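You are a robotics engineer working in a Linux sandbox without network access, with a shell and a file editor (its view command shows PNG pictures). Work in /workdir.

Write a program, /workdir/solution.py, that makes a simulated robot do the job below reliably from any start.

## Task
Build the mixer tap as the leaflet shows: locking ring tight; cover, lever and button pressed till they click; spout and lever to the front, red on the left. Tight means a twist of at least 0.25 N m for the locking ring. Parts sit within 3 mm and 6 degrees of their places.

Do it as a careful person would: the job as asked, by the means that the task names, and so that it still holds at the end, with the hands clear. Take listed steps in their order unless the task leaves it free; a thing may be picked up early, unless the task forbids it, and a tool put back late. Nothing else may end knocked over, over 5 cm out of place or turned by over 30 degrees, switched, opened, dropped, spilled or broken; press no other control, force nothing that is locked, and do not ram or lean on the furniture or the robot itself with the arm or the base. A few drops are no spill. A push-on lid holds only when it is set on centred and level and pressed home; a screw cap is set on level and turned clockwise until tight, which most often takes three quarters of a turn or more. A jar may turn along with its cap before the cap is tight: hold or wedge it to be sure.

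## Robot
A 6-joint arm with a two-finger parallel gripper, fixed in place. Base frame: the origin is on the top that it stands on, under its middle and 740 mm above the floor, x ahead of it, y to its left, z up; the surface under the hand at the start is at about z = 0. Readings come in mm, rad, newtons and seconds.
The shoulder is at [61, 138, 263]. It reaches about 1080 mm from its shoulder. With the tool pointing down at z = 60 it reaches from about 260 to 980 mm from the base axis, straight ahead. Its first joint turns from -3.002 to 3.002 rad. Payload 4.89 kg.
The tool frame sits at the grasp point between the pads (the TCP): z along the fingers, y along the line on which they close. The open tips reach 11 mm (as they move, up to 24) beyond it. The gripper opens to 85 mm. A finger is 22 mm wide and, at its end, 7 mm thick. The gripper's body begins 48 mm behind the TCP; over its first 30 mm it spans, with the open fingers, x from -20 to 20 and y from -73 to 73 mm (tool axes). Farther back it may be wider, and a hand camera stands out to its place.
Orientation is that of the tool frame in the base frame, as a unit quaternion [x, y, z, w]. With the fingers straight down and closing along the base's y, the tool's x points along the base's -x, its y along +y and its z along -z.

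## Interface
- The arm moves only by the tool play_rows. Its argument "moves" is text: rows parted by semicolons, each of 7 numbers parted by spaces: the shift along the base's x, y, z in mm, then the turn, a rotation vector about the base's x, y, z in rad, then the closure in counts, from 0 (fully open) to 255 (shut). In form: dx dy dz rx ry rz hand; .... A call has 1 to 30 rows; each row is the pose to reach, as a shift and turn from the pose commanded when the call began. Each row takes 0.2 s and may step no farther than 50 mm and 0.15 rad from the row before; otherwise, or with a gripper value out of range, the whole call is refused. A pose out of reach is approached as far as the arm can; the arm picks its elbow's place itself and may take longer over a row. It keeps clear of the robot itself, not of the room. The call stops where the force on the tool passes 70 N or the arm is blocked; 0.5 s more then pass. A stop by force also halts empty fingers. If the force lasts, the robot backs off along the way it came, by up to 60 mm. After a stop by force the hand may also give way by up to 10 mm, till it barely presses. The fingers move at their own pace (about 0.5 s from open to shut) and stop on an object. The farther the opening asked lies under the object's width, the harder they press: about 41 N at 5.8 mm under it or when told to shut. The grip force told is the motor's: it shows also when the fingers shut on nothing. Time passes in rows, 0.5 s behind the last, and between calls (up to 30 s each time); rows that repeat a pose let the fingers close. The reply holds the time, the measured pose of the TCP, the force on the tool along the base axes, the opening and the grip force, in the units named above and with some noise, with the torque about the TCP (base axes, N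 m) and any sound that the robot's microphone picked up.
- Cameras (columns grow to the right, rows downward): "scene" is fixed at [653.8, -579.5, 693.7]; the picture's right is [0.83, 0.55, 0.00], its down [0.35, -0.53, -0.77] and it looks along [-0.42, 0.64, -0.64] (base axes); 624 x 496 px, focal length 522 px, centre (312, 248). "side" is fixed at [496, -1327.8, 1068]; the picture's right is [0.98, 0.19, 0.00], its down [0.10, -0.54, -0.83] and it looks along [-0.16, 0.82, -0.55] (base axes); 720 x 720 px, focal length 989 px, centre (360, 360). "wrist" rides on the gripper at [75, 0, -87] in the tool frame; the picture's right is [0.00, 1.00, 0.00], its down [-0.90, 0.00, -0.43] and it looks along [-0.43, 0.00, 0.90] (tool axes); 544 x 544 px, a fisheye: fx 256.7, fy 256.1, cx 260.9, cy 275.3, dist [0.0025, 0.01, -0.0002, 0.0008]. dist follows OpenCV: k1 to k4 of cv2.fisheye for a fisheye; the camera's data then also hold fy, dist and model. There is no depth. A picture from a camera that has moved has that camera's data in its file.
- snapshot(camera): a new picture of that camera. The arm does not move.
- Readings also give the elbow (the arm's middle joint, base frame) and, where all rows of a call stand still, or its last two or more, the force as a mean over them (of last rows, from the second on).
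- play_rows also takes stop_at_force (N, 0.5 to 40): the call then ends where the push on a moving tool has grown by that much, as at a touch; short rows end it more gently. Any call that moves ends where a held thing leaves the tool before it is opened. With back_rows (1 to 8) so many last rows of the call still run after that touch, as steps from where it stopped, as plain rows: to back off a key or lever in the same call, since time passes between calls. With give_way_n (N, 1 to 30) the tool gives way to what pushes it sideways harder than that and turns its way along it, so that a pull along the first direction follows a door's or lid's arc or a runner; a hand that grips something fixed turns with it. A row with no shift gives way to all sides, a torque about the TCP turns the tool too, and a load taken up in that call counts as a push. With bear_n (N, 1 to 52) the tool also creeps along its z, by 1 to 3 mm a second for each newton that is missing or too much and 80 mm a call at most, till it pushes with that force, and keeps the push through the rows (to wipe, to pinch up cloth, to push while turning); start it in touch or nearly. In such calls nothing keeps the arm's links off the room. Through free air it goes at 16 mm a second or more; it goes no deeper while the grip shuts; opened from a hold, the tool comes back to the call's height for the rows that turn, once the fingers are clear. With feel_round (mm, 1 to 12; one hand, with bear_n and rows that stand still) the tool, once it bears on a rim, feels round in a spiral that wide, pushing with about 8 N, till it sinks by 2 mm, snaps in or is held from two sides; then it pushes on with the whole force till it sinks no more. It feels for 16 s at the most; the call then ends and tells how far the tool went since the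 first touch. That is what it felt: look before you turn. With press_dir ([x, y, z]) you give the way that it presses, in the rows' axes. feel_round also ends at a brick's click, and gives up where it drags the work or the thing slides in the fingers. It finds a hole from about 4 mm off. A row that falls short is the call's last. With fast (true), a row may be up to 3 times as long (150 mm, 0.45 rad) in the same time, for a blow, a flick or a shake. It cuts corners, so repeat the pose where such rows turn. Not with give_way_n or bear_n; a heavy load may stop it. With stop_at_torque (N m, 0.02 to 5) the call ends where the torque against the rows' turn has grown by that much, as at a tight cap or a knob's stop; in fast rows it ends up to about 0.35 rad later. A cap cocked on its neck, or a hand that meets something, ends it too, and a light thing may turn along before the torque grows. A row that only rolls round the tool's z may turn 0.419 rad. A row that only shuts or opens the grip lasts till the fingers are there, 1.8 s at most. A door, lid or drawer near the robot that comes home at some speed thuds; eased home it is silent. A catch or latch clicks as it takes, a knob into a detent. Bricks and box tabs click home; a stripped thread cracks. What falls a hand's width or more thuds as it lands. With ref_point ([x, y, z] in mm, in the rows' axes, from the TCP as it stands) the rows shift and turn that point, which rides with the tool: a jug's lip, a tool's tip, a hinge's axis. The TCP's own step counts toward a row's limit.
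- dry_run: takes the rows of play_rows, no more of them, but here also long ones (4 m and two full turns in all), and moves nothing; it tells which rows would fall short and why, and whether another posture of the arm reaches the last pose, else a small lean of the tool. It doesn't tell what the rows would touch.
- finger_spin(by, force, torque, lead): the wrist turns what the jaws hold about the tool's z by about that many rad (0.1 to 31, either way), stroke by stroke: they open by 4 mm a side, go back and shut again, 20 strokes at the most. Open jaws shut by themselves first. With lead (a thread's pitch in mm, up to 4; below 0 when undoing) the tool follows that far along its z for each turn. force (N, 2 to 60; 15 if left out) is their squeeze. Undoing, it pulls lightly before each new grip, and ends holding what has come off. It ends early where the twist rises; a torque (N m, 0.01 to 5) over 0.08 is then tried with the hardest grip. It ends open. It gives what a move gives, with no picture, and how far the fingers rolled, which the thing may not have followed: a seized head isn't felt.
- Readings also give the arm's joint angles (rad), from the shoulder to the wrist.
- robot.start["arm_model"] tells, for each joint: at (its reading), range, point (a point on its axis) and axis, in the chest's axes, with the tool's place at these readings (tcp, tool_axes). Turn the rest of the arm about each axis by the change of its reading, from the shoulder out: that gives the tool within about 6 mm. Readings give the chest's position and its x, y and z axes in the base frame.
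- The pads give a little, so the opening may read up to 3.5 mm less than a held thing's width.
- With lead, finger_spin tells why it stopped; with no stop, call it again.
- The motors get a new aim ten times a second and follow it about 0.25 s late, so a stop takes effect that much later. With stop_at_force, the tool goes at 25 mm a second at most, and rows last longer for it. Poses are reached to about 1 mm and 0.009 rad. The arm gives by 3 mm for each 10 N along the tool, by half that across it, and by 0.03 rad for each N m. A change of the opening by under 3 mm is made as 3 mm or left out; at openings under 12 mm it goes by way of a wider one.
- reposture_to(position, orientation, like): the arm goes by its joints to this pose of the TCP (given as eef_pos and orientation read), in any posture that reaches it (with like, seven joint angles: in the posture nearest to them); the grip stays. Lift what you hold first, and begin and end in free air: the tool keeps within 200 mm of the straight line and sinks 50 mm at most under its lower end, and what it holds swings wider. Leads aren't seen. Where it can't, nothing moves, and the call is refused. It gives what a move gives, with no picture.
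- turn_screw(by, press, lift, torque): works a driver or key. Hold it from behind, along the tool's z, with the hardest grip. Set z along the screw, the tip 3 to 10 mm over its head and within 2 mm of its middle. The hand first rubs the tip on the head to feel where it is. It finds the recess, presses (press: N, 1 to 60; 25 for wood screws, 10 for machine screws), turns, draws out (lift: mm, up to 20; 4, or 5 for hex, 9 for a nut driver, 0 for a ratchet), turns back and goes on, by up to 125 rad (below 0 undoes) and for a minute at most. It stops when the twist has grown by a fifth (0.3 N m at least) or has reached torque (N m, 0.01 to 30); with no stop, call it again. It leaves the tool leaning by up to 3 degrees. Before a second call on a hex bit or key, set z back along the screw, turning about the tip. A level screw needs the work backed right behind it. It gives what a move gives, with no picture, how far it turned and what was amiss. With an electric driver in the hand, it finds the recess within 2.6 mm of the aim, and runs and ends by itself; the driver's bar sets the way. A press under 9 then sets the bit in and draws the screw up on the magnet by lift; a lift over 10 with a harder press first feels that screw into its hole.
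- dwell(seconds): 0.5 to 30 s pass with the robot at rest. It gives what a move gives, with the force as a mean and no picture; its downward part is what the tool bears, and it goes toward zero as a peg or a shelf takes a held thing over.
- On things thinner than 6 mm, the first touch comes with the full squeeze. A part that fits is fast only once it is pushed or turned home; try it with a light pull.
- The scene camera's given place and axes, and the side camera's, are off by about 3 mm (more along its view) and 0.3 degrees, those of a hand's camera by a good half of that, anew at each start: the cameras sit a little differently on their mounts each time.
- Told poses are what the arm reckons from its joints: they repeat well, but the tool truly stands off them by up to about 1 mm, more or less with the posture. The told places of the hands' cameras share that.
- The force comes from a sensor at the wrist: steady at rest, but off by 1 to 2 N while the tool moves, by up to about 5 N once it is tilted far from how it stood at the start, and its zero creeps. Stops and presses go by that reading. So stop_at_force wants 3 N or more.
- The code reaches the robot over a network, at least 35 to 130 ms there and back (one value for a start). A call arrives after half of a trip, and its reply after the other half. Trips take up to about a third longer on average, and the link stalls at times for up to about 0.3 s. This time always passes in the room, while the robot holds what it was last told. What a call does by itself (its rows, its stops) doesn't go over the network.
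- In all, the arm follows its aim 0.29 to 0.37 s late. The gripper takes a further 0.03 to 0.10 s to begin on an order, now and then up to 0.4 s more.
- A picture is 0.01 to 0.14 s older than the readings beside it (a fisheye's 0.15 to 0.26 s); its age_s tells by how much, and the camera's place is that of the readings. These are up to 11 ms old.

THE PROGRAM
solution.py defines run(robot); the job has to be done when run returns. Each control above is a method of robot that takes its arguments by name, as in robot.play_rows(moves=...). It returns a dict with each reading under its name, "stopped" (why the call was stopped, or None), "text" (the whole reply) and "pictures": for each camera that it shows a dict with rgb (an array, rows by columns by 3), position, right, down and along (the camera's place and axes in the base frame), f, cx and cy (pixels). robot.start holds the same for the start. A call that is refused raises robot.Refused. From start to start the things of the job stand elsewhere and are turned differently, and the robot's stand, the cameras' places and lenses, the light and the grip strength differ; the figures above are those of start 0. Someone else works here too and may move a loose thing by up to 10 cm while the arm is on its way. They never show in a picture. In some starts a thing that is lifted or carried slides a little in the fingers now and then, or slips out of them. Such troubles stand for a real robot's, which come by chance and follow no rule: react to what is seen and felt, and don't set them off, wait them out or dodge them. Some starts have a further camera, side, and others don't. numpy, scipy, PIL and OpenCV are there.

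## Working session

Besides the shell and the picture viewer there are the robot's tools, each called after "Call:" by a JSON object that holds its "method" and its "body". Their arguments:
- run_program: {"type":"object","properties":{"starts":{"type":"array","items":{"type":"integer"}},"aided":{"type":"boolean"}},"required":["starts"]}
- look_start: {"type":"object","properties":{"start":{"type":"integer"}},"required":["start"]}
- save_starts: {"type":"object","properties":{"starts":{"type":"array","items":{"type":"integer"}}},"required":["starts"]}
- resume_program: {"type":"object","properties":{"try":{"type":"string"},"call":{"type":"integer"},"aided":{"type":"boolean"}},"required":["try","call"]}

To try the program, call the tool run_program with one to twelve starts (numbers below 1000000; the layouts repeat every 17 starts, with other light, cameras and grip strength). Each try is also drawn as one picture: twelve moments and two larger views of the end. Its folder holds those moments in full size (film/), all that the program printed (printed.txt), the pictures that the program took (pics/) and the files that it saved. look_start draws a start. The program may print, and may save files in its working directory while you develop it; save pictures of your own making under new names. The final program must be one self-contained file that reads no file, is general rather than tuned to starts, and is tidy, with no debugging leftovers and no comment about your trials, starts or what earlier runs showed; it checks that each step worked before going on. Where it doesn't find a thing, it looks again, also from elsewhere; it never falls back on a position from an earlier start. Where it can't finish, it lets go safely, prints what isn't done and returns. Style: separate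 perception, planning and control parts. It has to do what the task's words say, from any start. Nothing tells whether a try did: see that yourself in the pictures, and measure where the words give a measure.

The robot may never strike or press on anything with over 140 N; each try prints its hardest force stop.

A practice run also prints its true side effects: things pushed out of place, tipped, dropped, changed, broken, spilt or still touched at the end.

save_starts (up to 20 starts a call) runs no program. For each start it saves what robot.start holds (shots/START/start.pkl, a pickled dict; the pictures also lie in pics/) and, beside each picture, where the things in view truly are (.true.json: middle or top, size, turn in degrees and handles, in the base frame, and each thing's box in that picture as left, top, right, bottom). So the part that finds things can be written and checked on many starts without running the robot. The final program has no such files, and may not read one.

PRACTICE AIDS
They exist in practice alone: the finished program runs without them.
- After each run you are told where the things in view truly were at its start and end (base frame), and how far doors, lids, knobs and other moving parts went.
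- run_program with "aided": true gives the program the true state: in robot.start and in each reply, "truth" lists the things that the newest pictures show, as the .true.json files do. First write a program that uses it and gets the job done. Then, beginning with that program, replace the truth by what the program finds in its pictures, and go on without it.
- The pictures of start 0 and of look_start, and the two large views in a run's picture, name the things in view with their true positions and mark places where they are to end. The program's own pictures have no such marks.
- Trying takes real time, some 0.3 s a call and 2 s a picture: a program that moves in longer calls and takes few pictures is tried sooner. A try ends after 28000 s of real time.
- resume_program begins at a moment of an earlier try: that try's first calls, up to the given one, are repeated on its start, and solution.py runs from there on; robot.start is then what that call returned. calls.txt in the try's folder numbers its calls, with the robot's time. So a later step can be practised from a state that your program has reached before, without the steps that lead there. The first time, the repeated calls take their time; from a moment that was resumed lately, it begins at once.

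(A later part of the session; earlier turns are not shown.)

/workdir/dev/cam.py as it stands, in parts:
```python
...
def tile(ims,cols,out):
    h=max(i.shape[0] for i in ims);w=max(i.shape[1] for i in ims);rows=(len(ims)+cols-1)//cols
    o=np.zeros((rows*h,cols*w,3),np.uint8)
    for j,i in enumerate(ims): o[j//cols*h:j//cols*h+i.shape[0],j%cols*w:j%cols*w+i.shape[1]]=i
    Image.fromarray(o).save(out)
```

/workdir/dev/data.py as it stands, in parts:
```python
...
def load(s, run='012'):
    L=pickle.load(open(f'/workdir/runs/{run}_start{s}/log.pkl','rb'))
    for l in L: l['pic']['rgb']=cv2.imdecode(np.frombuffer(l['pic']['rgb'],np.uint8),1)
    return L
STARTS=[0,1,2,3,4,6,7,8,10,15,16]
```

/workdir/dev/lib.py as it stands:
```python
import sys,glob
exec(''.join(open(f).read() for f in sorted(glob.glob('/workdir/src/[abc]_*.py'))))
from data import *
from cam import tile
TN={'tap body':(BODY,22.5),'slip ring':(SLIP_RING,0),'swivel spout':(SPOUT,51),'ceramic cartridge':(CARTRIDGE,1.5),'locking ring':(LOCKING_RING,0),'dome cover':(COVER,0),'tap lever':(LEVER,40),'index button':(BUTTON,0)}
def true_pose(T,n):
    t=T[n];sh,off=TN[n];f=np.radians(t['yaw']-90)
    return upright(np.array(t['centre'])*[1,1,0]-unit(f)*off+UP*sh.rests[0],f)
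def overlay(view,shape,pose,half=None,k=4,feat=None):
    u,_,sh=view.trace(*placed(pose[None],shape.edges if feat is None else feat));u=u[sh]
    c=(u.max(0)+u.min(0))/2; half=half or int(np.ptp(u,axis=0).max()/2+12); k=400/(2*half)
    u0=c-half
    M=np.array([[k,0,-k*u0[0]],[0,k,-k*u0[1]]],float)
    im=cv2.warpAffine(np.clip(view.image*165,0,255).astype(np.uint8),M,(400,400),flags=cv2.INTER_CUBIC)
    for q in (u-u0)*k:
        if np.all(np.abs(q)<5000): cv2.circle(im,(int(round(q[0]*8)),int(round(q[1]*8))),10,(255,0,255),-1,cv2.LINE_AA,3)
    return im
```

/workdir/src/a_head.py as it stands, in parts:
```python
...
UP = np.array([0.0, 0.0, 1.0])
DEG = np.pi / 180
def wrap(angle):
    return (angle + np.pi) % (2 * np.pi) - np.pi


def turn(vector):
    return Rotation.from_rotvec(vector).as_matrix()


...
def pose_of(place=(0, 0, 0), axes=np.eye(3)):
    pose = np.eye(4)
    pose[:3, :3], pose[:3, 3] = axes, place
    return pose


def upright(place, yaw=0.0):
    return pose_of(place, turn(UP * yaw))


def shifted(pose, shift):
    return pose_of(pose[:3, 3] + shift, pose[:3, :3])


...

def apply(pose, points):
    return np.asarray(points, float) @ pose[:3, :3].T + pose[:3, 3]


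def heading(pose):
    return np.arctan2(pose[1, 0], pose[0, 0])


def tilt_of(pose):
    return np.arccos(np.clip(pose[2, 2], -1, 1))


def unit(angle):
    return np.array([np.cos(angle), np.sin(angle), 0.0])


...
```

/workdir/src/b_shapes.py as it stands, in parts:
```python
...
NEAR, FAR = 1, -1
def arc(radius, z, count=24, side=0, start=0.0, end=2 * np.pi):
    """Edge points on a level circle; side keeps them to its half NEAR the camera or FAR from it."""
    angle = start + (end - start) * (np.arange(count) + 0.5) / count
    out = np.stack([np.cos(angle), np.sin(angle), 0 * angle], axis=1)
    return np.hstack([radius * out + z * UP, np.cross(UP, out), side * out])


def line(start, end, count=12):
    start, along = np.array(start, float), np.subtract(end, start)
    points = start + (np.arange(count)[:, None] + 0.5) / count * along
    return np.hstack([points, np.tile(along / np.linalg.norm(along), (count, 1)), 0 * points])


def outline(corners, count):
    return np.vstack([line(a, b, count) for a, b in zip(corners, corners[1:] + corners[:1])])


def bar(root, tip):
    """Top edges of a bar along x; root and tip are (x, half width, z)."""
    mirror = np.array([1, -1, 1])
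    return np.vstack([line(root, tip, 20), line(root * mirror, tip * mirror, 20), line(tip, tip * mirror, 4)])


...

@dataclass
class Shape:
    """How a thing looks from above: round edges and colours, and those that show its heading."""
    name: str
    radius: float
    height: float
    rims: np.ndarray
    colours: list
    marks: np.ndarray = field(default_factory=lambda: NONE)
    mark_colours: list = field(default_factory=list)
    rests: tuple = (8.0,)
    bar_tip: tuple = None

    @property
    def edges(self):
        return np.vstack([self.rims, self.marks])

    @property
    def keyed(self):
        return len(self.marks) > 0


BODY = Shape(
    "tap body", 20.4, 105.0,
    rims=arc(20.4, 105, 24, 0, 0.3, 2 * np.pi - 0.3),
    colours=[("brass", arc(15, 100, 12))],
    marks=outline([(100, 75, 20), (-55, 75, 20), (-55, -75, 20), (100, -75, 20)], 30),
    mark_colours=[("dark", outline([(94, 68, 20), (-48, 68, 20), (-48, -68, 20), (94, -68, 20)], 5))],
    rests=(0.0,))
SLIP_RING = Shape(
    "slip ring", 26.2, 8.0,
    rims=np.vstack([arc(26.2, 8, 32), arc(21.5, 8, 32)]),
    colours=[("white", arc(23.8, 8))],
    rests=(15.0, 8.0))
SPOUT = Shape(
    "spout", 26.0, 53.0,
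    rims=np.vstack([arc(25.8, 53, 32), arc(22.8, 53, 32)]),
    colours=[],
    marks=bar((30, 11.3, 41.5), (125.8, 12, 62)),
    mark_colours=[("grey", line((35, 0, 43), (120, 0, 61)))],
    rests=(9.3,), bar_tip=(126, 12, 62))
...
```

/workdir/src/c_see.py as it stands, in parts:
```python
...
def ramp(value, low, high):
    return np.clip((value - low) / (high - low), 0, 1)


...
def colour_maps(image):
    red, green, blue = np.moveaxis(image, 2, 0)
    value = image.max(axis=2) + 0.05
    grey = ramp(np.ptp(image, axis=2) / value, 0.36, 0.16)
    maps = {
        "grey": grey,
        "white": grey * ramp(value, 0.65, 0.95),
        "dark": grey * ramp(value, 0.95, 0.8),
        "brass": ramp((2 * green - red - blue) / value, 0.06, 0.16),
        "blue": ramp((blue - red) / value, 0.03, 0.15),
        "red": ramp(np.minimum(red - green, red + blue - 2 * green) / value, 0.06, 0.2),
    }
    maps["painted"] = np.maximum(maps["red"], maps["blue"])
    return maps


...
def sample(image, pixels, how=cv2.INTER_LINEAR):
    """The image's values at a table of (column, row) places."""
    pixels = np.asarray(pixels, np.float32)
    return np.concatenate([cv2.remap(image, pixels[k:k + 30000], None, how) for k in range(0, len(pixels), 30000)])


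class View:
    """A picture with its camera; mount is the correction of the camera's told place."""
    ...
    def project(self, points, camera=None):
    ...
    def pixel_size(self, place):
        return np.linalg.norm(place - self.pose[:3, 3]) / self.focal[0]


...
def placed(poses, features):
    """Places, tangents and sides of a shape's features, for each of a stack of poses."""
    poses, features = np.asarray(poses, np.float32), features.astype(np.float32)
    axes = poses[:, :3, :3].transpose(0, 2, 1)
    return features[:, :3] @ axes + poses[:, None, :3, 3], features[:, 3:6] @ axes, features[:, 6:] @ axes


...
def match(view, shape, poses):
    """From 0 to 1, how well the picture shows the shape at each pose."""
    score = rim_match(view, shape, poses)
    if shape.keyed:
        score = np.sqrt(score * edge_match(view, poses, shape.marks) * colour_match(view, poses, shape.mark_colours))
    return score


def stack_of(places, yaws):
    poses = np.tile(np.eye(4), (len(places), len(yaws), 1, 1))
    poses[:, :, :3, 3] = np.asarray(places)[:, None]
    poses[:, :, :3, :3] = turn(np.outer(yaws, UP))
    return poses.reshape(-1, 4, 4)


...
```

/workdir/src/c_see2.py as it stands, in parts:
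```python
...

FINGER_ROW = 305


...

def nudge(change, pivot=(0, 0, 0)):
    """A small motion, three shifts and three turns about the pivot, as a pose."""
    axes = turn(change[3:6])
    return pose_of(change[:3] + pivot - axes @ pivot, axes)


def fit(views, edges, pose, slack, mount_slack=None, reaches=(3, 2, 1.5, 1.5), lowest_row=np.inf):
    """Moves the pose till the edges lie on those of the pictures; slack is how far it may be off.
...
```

```bash
cd /workdir; python3 - <<'E'
p='src/b_shapes.py';s=open(p).read()
a=s.index('NONE = ')
s=s[:a]+'''def square(half, z, count):
    return outline([(half, half, z), (-half, half, z), (-half, -half, z), (half, -half, z)], count)


def resting(z, pitch=0.0):
    """A way to lie: the underside's height, and how far the thing is tipped to its front."""
    return pose_of(UP * z, turn([0, pitch, 0]))


BOARD_TOP, PLATE_TOP = 8.0, 20.0
ON_ANY_TOP = [resting(BOARD_TOP), resting(0.0), resting(PLATE_TOP)]


@dataclass(eq=False)
class Shape:
    """How a thing looks from above: its round edges and colours, and those that show its heading."""
    name: str
    radius: float
    height: float
    rims: np.ndarray
    colours: list
    marks: np.ndarray = None
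    mark_colours: list = ()
    rests: list = field(default_factory=lambda: ON_ANY_TOP)
    bar_tip: tuple = None

    @property
    def keyed(self):
        return self.marks is not None

    @property
    def edges(self):
        return np.vstack([self.rims, self.marks]) if self.keyed else self.rims

    def top(self, pose):
        return apply(pose, UP * self.height)


PLATE_CORNERS = [(100, 75, PLATE_TOP), (-55, 75, PLATE_TOP), (-55, -75, PLATE_TOP), (100, -75, PLATE_TOP)]
PLATE = Shape(
    "base plate", 0.0, PLATE_TOP,
    rims=outline(PLATE_CORNERS, 30),
    colours=[("dark", outline([np.multiply(corner, (0.92, 0.92, 1)) for corner in PLATE_CORNERS], 5))])
BODY = Shape(
    "tap body", 20.4, 105.0,
    rims=arc(20.4, 105, 24, start=0.3, end=2 * np.pi - 0.3),
    colours=[("brass", arc(15, 100, 12))],
    marks=PLATE.rims,
    mark_colours=PLATE.colours)
SLIP_RING = Shape(
    "slip ring", 26.2, 8.0,
    rims=np.vstack([arc(26.2, 8, 32, FAR), arc(25.8, 0, 32, NEAR), arc(21.8, 8, 32, NEAR), arc(22.2, 0, 32, FAR)]),
    colours=[("white", arc(24, 8))],
    rests=[resting(15.0), resting(BOARD_TOP), resting(0.0), resting(PLATE_TOP)])
SPOUT = Shape(
    "spout", 26.0, 52.0,
    rims=np.vstack([arc(26, 52, 32), arc(22.8, 52, 32)]),
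    colours=[],
    marks=bar((32, 11.8, 38.7), (126.8, 11.7, 55)),
    mark_colours=[("grey", line((35, 0, 39), (120, 0, 54)))],
    rests=[resting(9.3, 3 * DEG), resting(1.0), resting(PLATE_TOP)],
    bar_tip=(127, 12, 55))
CARTRIDGE = Shape(
    "cartridge", 17.5, 72.0,
    rims=np.vstack([arc(17.55, 42.4, 32), arc(11.85, 51, side=FAR), arc(11.7, 42.4, side=NEAR)]),
    colours=[("blue", arc(9.5, 51, 12)), ("white", np.vstack([arc(16, 42.4, 12), arc(2, 72, 4)]))],
    marks=square(4.42, 72, 5))
LUG = np.vstack([line((19, -2, z), (19, 2, z), 3) for z in (24, 27, 30)])
LOCKING_RING = Shape(
    "locking ring", 24.5, 25.0,
    rims=np.vstack([arc(23.95, 25, 40), arc(12.15, 25, 32)]),
    colours=[("brass", arc(18, 25))])
COVER = Shape(
    "cover", 28.5, 30.0,
    rims=np.vstack([arc(27.5, 28.2, 32), arc(12.6, 30, 32)]),
    colours=[("grey", np.vstack([arc(16, 30, 12), arc(22, 29.5, 12)]))])
LEVER = Shape(
    "lever", 20.0, 28.0,
    rims=np.vstack([arc(18.35, 26.2, 32, start=0.5, end=2 * np.pi - 0.5), arc(5.3, 28, 12)]),
    colours=[("grey", arc(12, 28, 12))],
    marks=bar((24, 7.8, 28), (97.8, 7.7, 42.3)),
    mark_colours=[("grey", line((28, 0, 28.5), (92, 0, 41)))],
    rests=ON_ANY_TOP + [resting(BOARD_TOP + 8, 24 * DEG)],
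    bar_tip=(98, 8, 43))
BUTTON = Shape(
    "button", 9.0, 15.0,
    rims=np.vstack([arc(7.35, 15, 32), arc(9.05, 14.65, side=FAR)]),
    colours=[("painted", arc(4.5, 15, 12))],
    marks=line((-6.5, 0, 15), (6.5, 0, 15)),
    mark_colours=[("red", arc(4.5, 15, 6, start=-2.7, end=-0.4)), ("blue", arc(4.5, 15, 6, start=0.4, end=2.7))],
    rests=ON_ANY_TOP + [resting(BOARD_TOP - 5)])
'''
open(p,'w').write(s)

p='src/c_see.py';s=open(p).read()
s=s.replace('''"brass": ramp((2 * green - red - blue) / value, 0.06, 0.16),''','''"brass": np.maximum(ramp((2 * green - red - blue) / value, 0.06, 0.16), 0.8 * ramp(value, 1.3, 1.45)),''')
a=s.index('def stack_of')
s=s[:a]+'''def spun(shape, pose, turns, shifts):
    """The pose turned about the vertical through the shape's top, then shifted; one row per shift."""
    poses = np.tile(np.array([nudge(np.r_[0, 0, 0, UP * angle], shape.top(pose)) @ pose for angle in turns]),
                    (len(shifts), 1, 1, 1))
    poses[:, :, :3, 3] += np.asarray(shifts)[:, None]
    return poses


def best_turns(score, view, shape, poses):
    """For each row of poses, the best one and its score."""
    flat = poses.reshape(-1, 4, 4)
    scores = np.concatenate([score(view, shape, flat[k:k + 5000]) for k in range(0, len(flat), 5000)])
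    scores = scores.reshape(poses.shape[:2])
    return poses[np.arange(len(poses)), scores.argmax(axis=1)], scores.max(axis=1)


def candidates(view, shape, guess, span, turns=(0.0,), count=12):
    """The likeliest poses that lie as the guess does, within span of it; best first."""
    step = 2 * view.pixel_size(shape.top(guess))
    offsets = np.arange(-span, span + step, step)
    shifts = np.stack(np.meshgrid(offsets, offsets, [0.0]), axis=-1).reshape(-1, 3)
    poses, scores = best_turns(rim_match, view, shape, spun(shape, guess, turns, shifts))
    peaks = np.flatnonzero(scores == maximum_filter(scores.reshape(len(offsets), -1), 5).ravel())
    peaks = peaks[np.argsort(-scores[peaks])[:count]]
    poses, scores = poses[peaks], scores[peaks]
    if shape.keyed:
        around = spun(shape, guess, np.arange(0, 360, 2) * DEG, shape.top(poses) - shape.top(guess))
        poses, scores = best_turns(match, view, shape, around)
    return poses[np.argsort(-scores)]
'''
open(p,'w').write(s)
p='src/b_shapes.py';s=open(p).read()
s=s.replace("        return apply(pose, UP * self.height)","        return pose[..., :3, 3] + self.height * pose[..., :3, 2]")
open(p,'w').write(s)

p='src/c_see2.py';s=open(p).read()
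a=s.index('def nudge');b=s.index('def fit')
nud=s[a:b];s=s[:a]+s[b:]
s=s.replace("FINGER_ROW = 305\n","FINGER_ROW = 320\nSEEN = 0.4\nLYING = np.array([3, 3, 1.5, 0.02, 0.02, 0.1])\nSTANDING = np.array([3, 3, 1e-3, 1e-5, 1e-5, 0.03])\nMOUNT = np.array([2, 2, 2, 0.005, 0.005, 0.005])\n")
s+='''

@dataclass
class Sighting:
    shape: Shape
    pose: np.ndarray
    score: float

    def overlaps(self, other):
        gap = np.linalg.norm((self.shape.top(self.pose) - other.shape.top(other.pose))[:2])
        return gap < self.shape.radius + other.shape.radius - 8


def sighting(views, shape, pose, slack=LYING):
    """The shape fitted near the pose, scored by the view that shows it worst."""
    pose, _ = fit(views, shape.edges, pose, slack, lowest_row=FINGER_ROW if shape is PLATE else np.inf)
    return Sighting(shape, pose, min(float(match(view, shape, pose[None])[0]) for view in views))


def sightings(view, shape, centre, span, rests):
    """The likeliest places of a loose part round the centre, if it lies in one of these ways."""
    found = []
    for rest in rests:
        turns = np.arange(0, 360, 45) * DEG if tilt_of(rest) > 5 * DEG else (0.0,)
        poses = candidates(view, shape, shifted(rest, centre * [1, 1, 0]), span, turns)
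        found += [sighting([view], shape, pose) for pose in poses[:3]]
    return [one for one in found if one.score > SEEN]


def tell_apart(found, known=()):
    """One sighting for each shape, no two at one place; the clearest are served first."""
    chosen = {}
    for one in sorted(found, key=lambda one: -one.score):
        if one.shape not in chosen and not any(one.overlaps(other) for other in [*chosen.values(), *known]):
            chosen[one.shape] = one
    return chosen


def with_lug_in_front(views, pose):
    """The cartridge's pose turned by quarters so that x points to its red lug; None if that isn't seen."""
    poses = spun(CARTRIDGE, pose, np.arange(4) * np.pi / 2, [(0, 0, 0)])[0]
    red = sum(sample(view.colours["red"], view.project(placed(poses, LUG)[0])).mean(axis=1) for view in views)
    return poses[red.argmax()] if red.max() > 0.2 + 2 * np.sort(red)[-2] else None
'''
open(p,'w').write(s)
p='src/a_head.py';s=open(p).read()
s=s.replace('def apply(',nud+'def apply(')
open(p,'w').write(s)
p='dev/lib.py';s=open(p).read()
s=s.replace("return upright(np.array(t['centre'])*[1,1,0]-unit(f)*off+UP*sh.rests[0],f)","return upright(np.array(t['centre'])*[1,1,0]-unit(f)*off,f)@(sh.rests[0] if sh is not BODY else np.eye(4))")
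open(p,'w').write(s)
E
cd dev; cat > t8.py <<'E'
from lib import *
import time,pickle
np.set_printoptions(precision=2,suppress=True,linewidth=200)
M=pickle.load(open('mounts.pkl','rb'))
t0=time.time()
PARTS=[v[0] for k,v in TN.items() if k!='tap body'];NT={v[0]:k for k,v in TN.items()}
for s in STARTS:
    L=load(s);out='';F=[];vs=[]
    b=true_pose(L[0]['truth'],'tap body')
    for l in L:
        if l['tag'].startswith('survey'):
            v=View(l['pic'],M[s]);T=l['truth'];vs.append(v)
            c=apply(b,(50,-290*int(l['tag'][6:]),0))
            for sh in PARTS: F+=sightings(v,sh,c,200,sh.rests[:1])
    ch=tell_apart(F)
    for sh in PARTS:
        tp=true_pose(T,NT[sh])
        if sh not in ch: out+=' %s MISSING'%sh.name;continue
        o=ch[sh];riv=max([x.score for x in F if x.shape is sh and not x.overlaps(o)]+[0])
        out+=' %s %.2f/%.2f %.0f'%(sh.name[:4],o.score,riv,np.linalg.norm((o.pose-tp)[:2,3]))
    cv=[View(l['pic'],M[s]) for l in L if l['tag']=='ceramic cartridge']
    tp=true_pose(T,'ceramic cartridge')
    if cv:
        p=sighting(cv,CARTRIDGE,candidates(cv[0],CARTRIDGE,tp,10)[0]).pose
        for vv in ([vs[0]],cv[:1],cv[1:]):
            q=with_lug_in_front(vv,p); out+=' '+('-' if q is None else '%d'%(wrap(heading(q)-heading(tp))/DEG))
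    print(s,out)
print(time.time()-t0)
L=load(2)
for l in L[-4:]:
    v=View(l['pic'],M[2])
    for o in sightings(v,LEVER,np.array([320,-180,0.]),130,LEVER.rests): print(l['tag'],o.score,LEVER.top(o.pose),tilt_of(o.pose)/DEG,heading(o.pose)/DEG)
print(time.time()-t0)
E
python3 t8.py
```

```text
0  slip 0.89/0.00 1 spou 0.73/0.00 2 cart 0.62/0.00 1 lock 0.92/0.00 2 cove 0.81/0.00 1 leve 0.73/0.41 2 butt 0.67/0.00 1
1  slip 0.90/0.52 1 spou 0.80/0.00 2 cart 0.63/0.00 1 lock 0.89/0.00 1 cove 0.79/0.44 1 leve 0.73/0.00 2 butt 0.71/0.00 0 - 0 -
2  slip 0.91/0.41 0 spou 0.72/0.00 1 cart 0.80/0.00 0 lock 0.86/0.00 2 cove 0.80/0.00 2 leve 0.48/0.41 2 butt 0.67/0.00 2 -1 - -
3  slip 0.88/0.47 1 spou 0.58/0.00 4 cart 0.60/0.00 2 lock 0.79/0.00 1 cove 0.73/0.71 2 leve 0.69/0.43 3 butt 0.51/0.00 4
4  slip 0.89/0.52 4 spou 0.74/0.00 1 cart 0.57/0.00 1 lock 0.88/0.00 1 cove 0.74/0.40 2 leve 0.62/0.43 3 butt 0.69/0.00 2
6  slip 0.90/0.62 2 spou 0.87/0.00 2 cart 0.79/0.00 1 lock 0.90/0.00 1 cove 0.74/0.43 1 leve 0.57/0.44 1 butt 0.74/0.00 1 -1 -1 -
7  slip 0.89/0.45 1 spou 0.51/0.00 4 cart 0.75/0.00 1 lock 0.79/0.00 2 cove 0.63/0.70 2 leve 0.57/0.00 1 butt 0.55/0.00 5 0 0 0
8  slip 0.91/0.43 2 spou 0.58/0.00 4 cart 0.74/0.00 2 lock 0.58/0.00 1 cove 0.78/0.00 1 leve 0.83/0.00 0 butt 0.66/0.00 2 - - -
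10  slip 0.91/0.53 1 spou 0.61/0.00 2 cart 0.78/0.00 2 lock 0.92/0.00 1 cove 0.83/0.00 1 leve 0.69/0.00 0 butt 0.73/0.00 1 - - -
15  slip 0.92/0.54 1 spou 0.88/0.40 2 cart 0.84/0.00 1 lock 0.82/0.00 2 cove 0.79/0.00 1 leve 0.60/0.40 1 butt 0.53/0.00 2 0 0 0
16  slip 0.91/0.48 1 spou 0.75/0.00 2 cart 0.69/0.00 2 lock 0.73/0.00 1 cove 0.71/0.00 1 leve 0.59/0.00 1 butt 0.67/0.00 1 - - 0
41.94602084159851
tap lever 0.7566364330780936 [ 327.13 -181.46   36.28] 1.5028958156961918 2.95693347058125
tap lever 0.4030796004279828 [ 418.41 -281.66   34.33] 3.072581245740641 96.94518004116526
tap lever 0.6790945652967969 [ 330.34 -182.3    31.22] 1.9982632480222469 3.295410817863041
tap lever 0.4051136618311057 [ 422.8  -285.07   29.24] 1.9334303995847273 93.78707520580359
tap lever 0.731168012656516 [ 324.18 -180.23   44.11] 2.3982004535593613 2.3008374950079715
tap lever 0.5690841016692543 [ 323.05 -180.43   44.83] 21.368154332863732 0.6901019387576791
tap lever 0.5127669359514675 [ 285.95 -180.66   35.15] 1.753233698309485 6.3227830019210565
tap lever 0.5101247345160695 [ 282.25 -181.41   29.27] 1.3933385821300015 5.754288112291848
tap lever 0.5073815007613666 [ 288.9  -178.98   45.84] 1.2560113922254204 4.9021936561228
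tap lever 0.6894087715031937 [ 288.21 -180.02   40.4 ] 22.451100260829264 3.603240350246537
index button 0.5743656008022386 [ 264.28 -175.64   33.56] 3.5517863721249134 -10.05357665372975
index button 0.5993942521117613 [ 262.56 -171.9    27.34] 2.3239928913141843 -10.020623173353888
index button 0.4706408361192927 [ 268.43 -181.83   45.99] 1.1955141778175646 -14.404041026854507
index button 0.7090397531249696 [ 267.3  -179.89   42.3 ] 24.942317836216667 2.1365425581296247
index button 0.4153460723696758 [341.74 -64.94  36.12] 2.2200207433811303 179.97160064938987
index button 0.41637170085420266 [349.66 -52.54  27.98] 1.327074173512752 179.8173359697472
index button 0.4364622132787663 [254.89 -59.29  47.55] 1.0161853428960879 -36.39171053527769
index button 0.4799749053354654 [341.16 -54.15  48.07] 3.7671062173405048 -150.00992604527787
index button 0.56576974927504 [ 266.94 -179.7    42.26] 24.465952017874745 1.8936266449921246
index button 0.41157220993484744 [ 392.39 -280.86   40.99] 25.334463610202256 -21.2263416506969
index button 0.4592885450503947 [321.71 -72.7   42.51] 24.377213691299616 143.54110993407485
51.59132957458496
```

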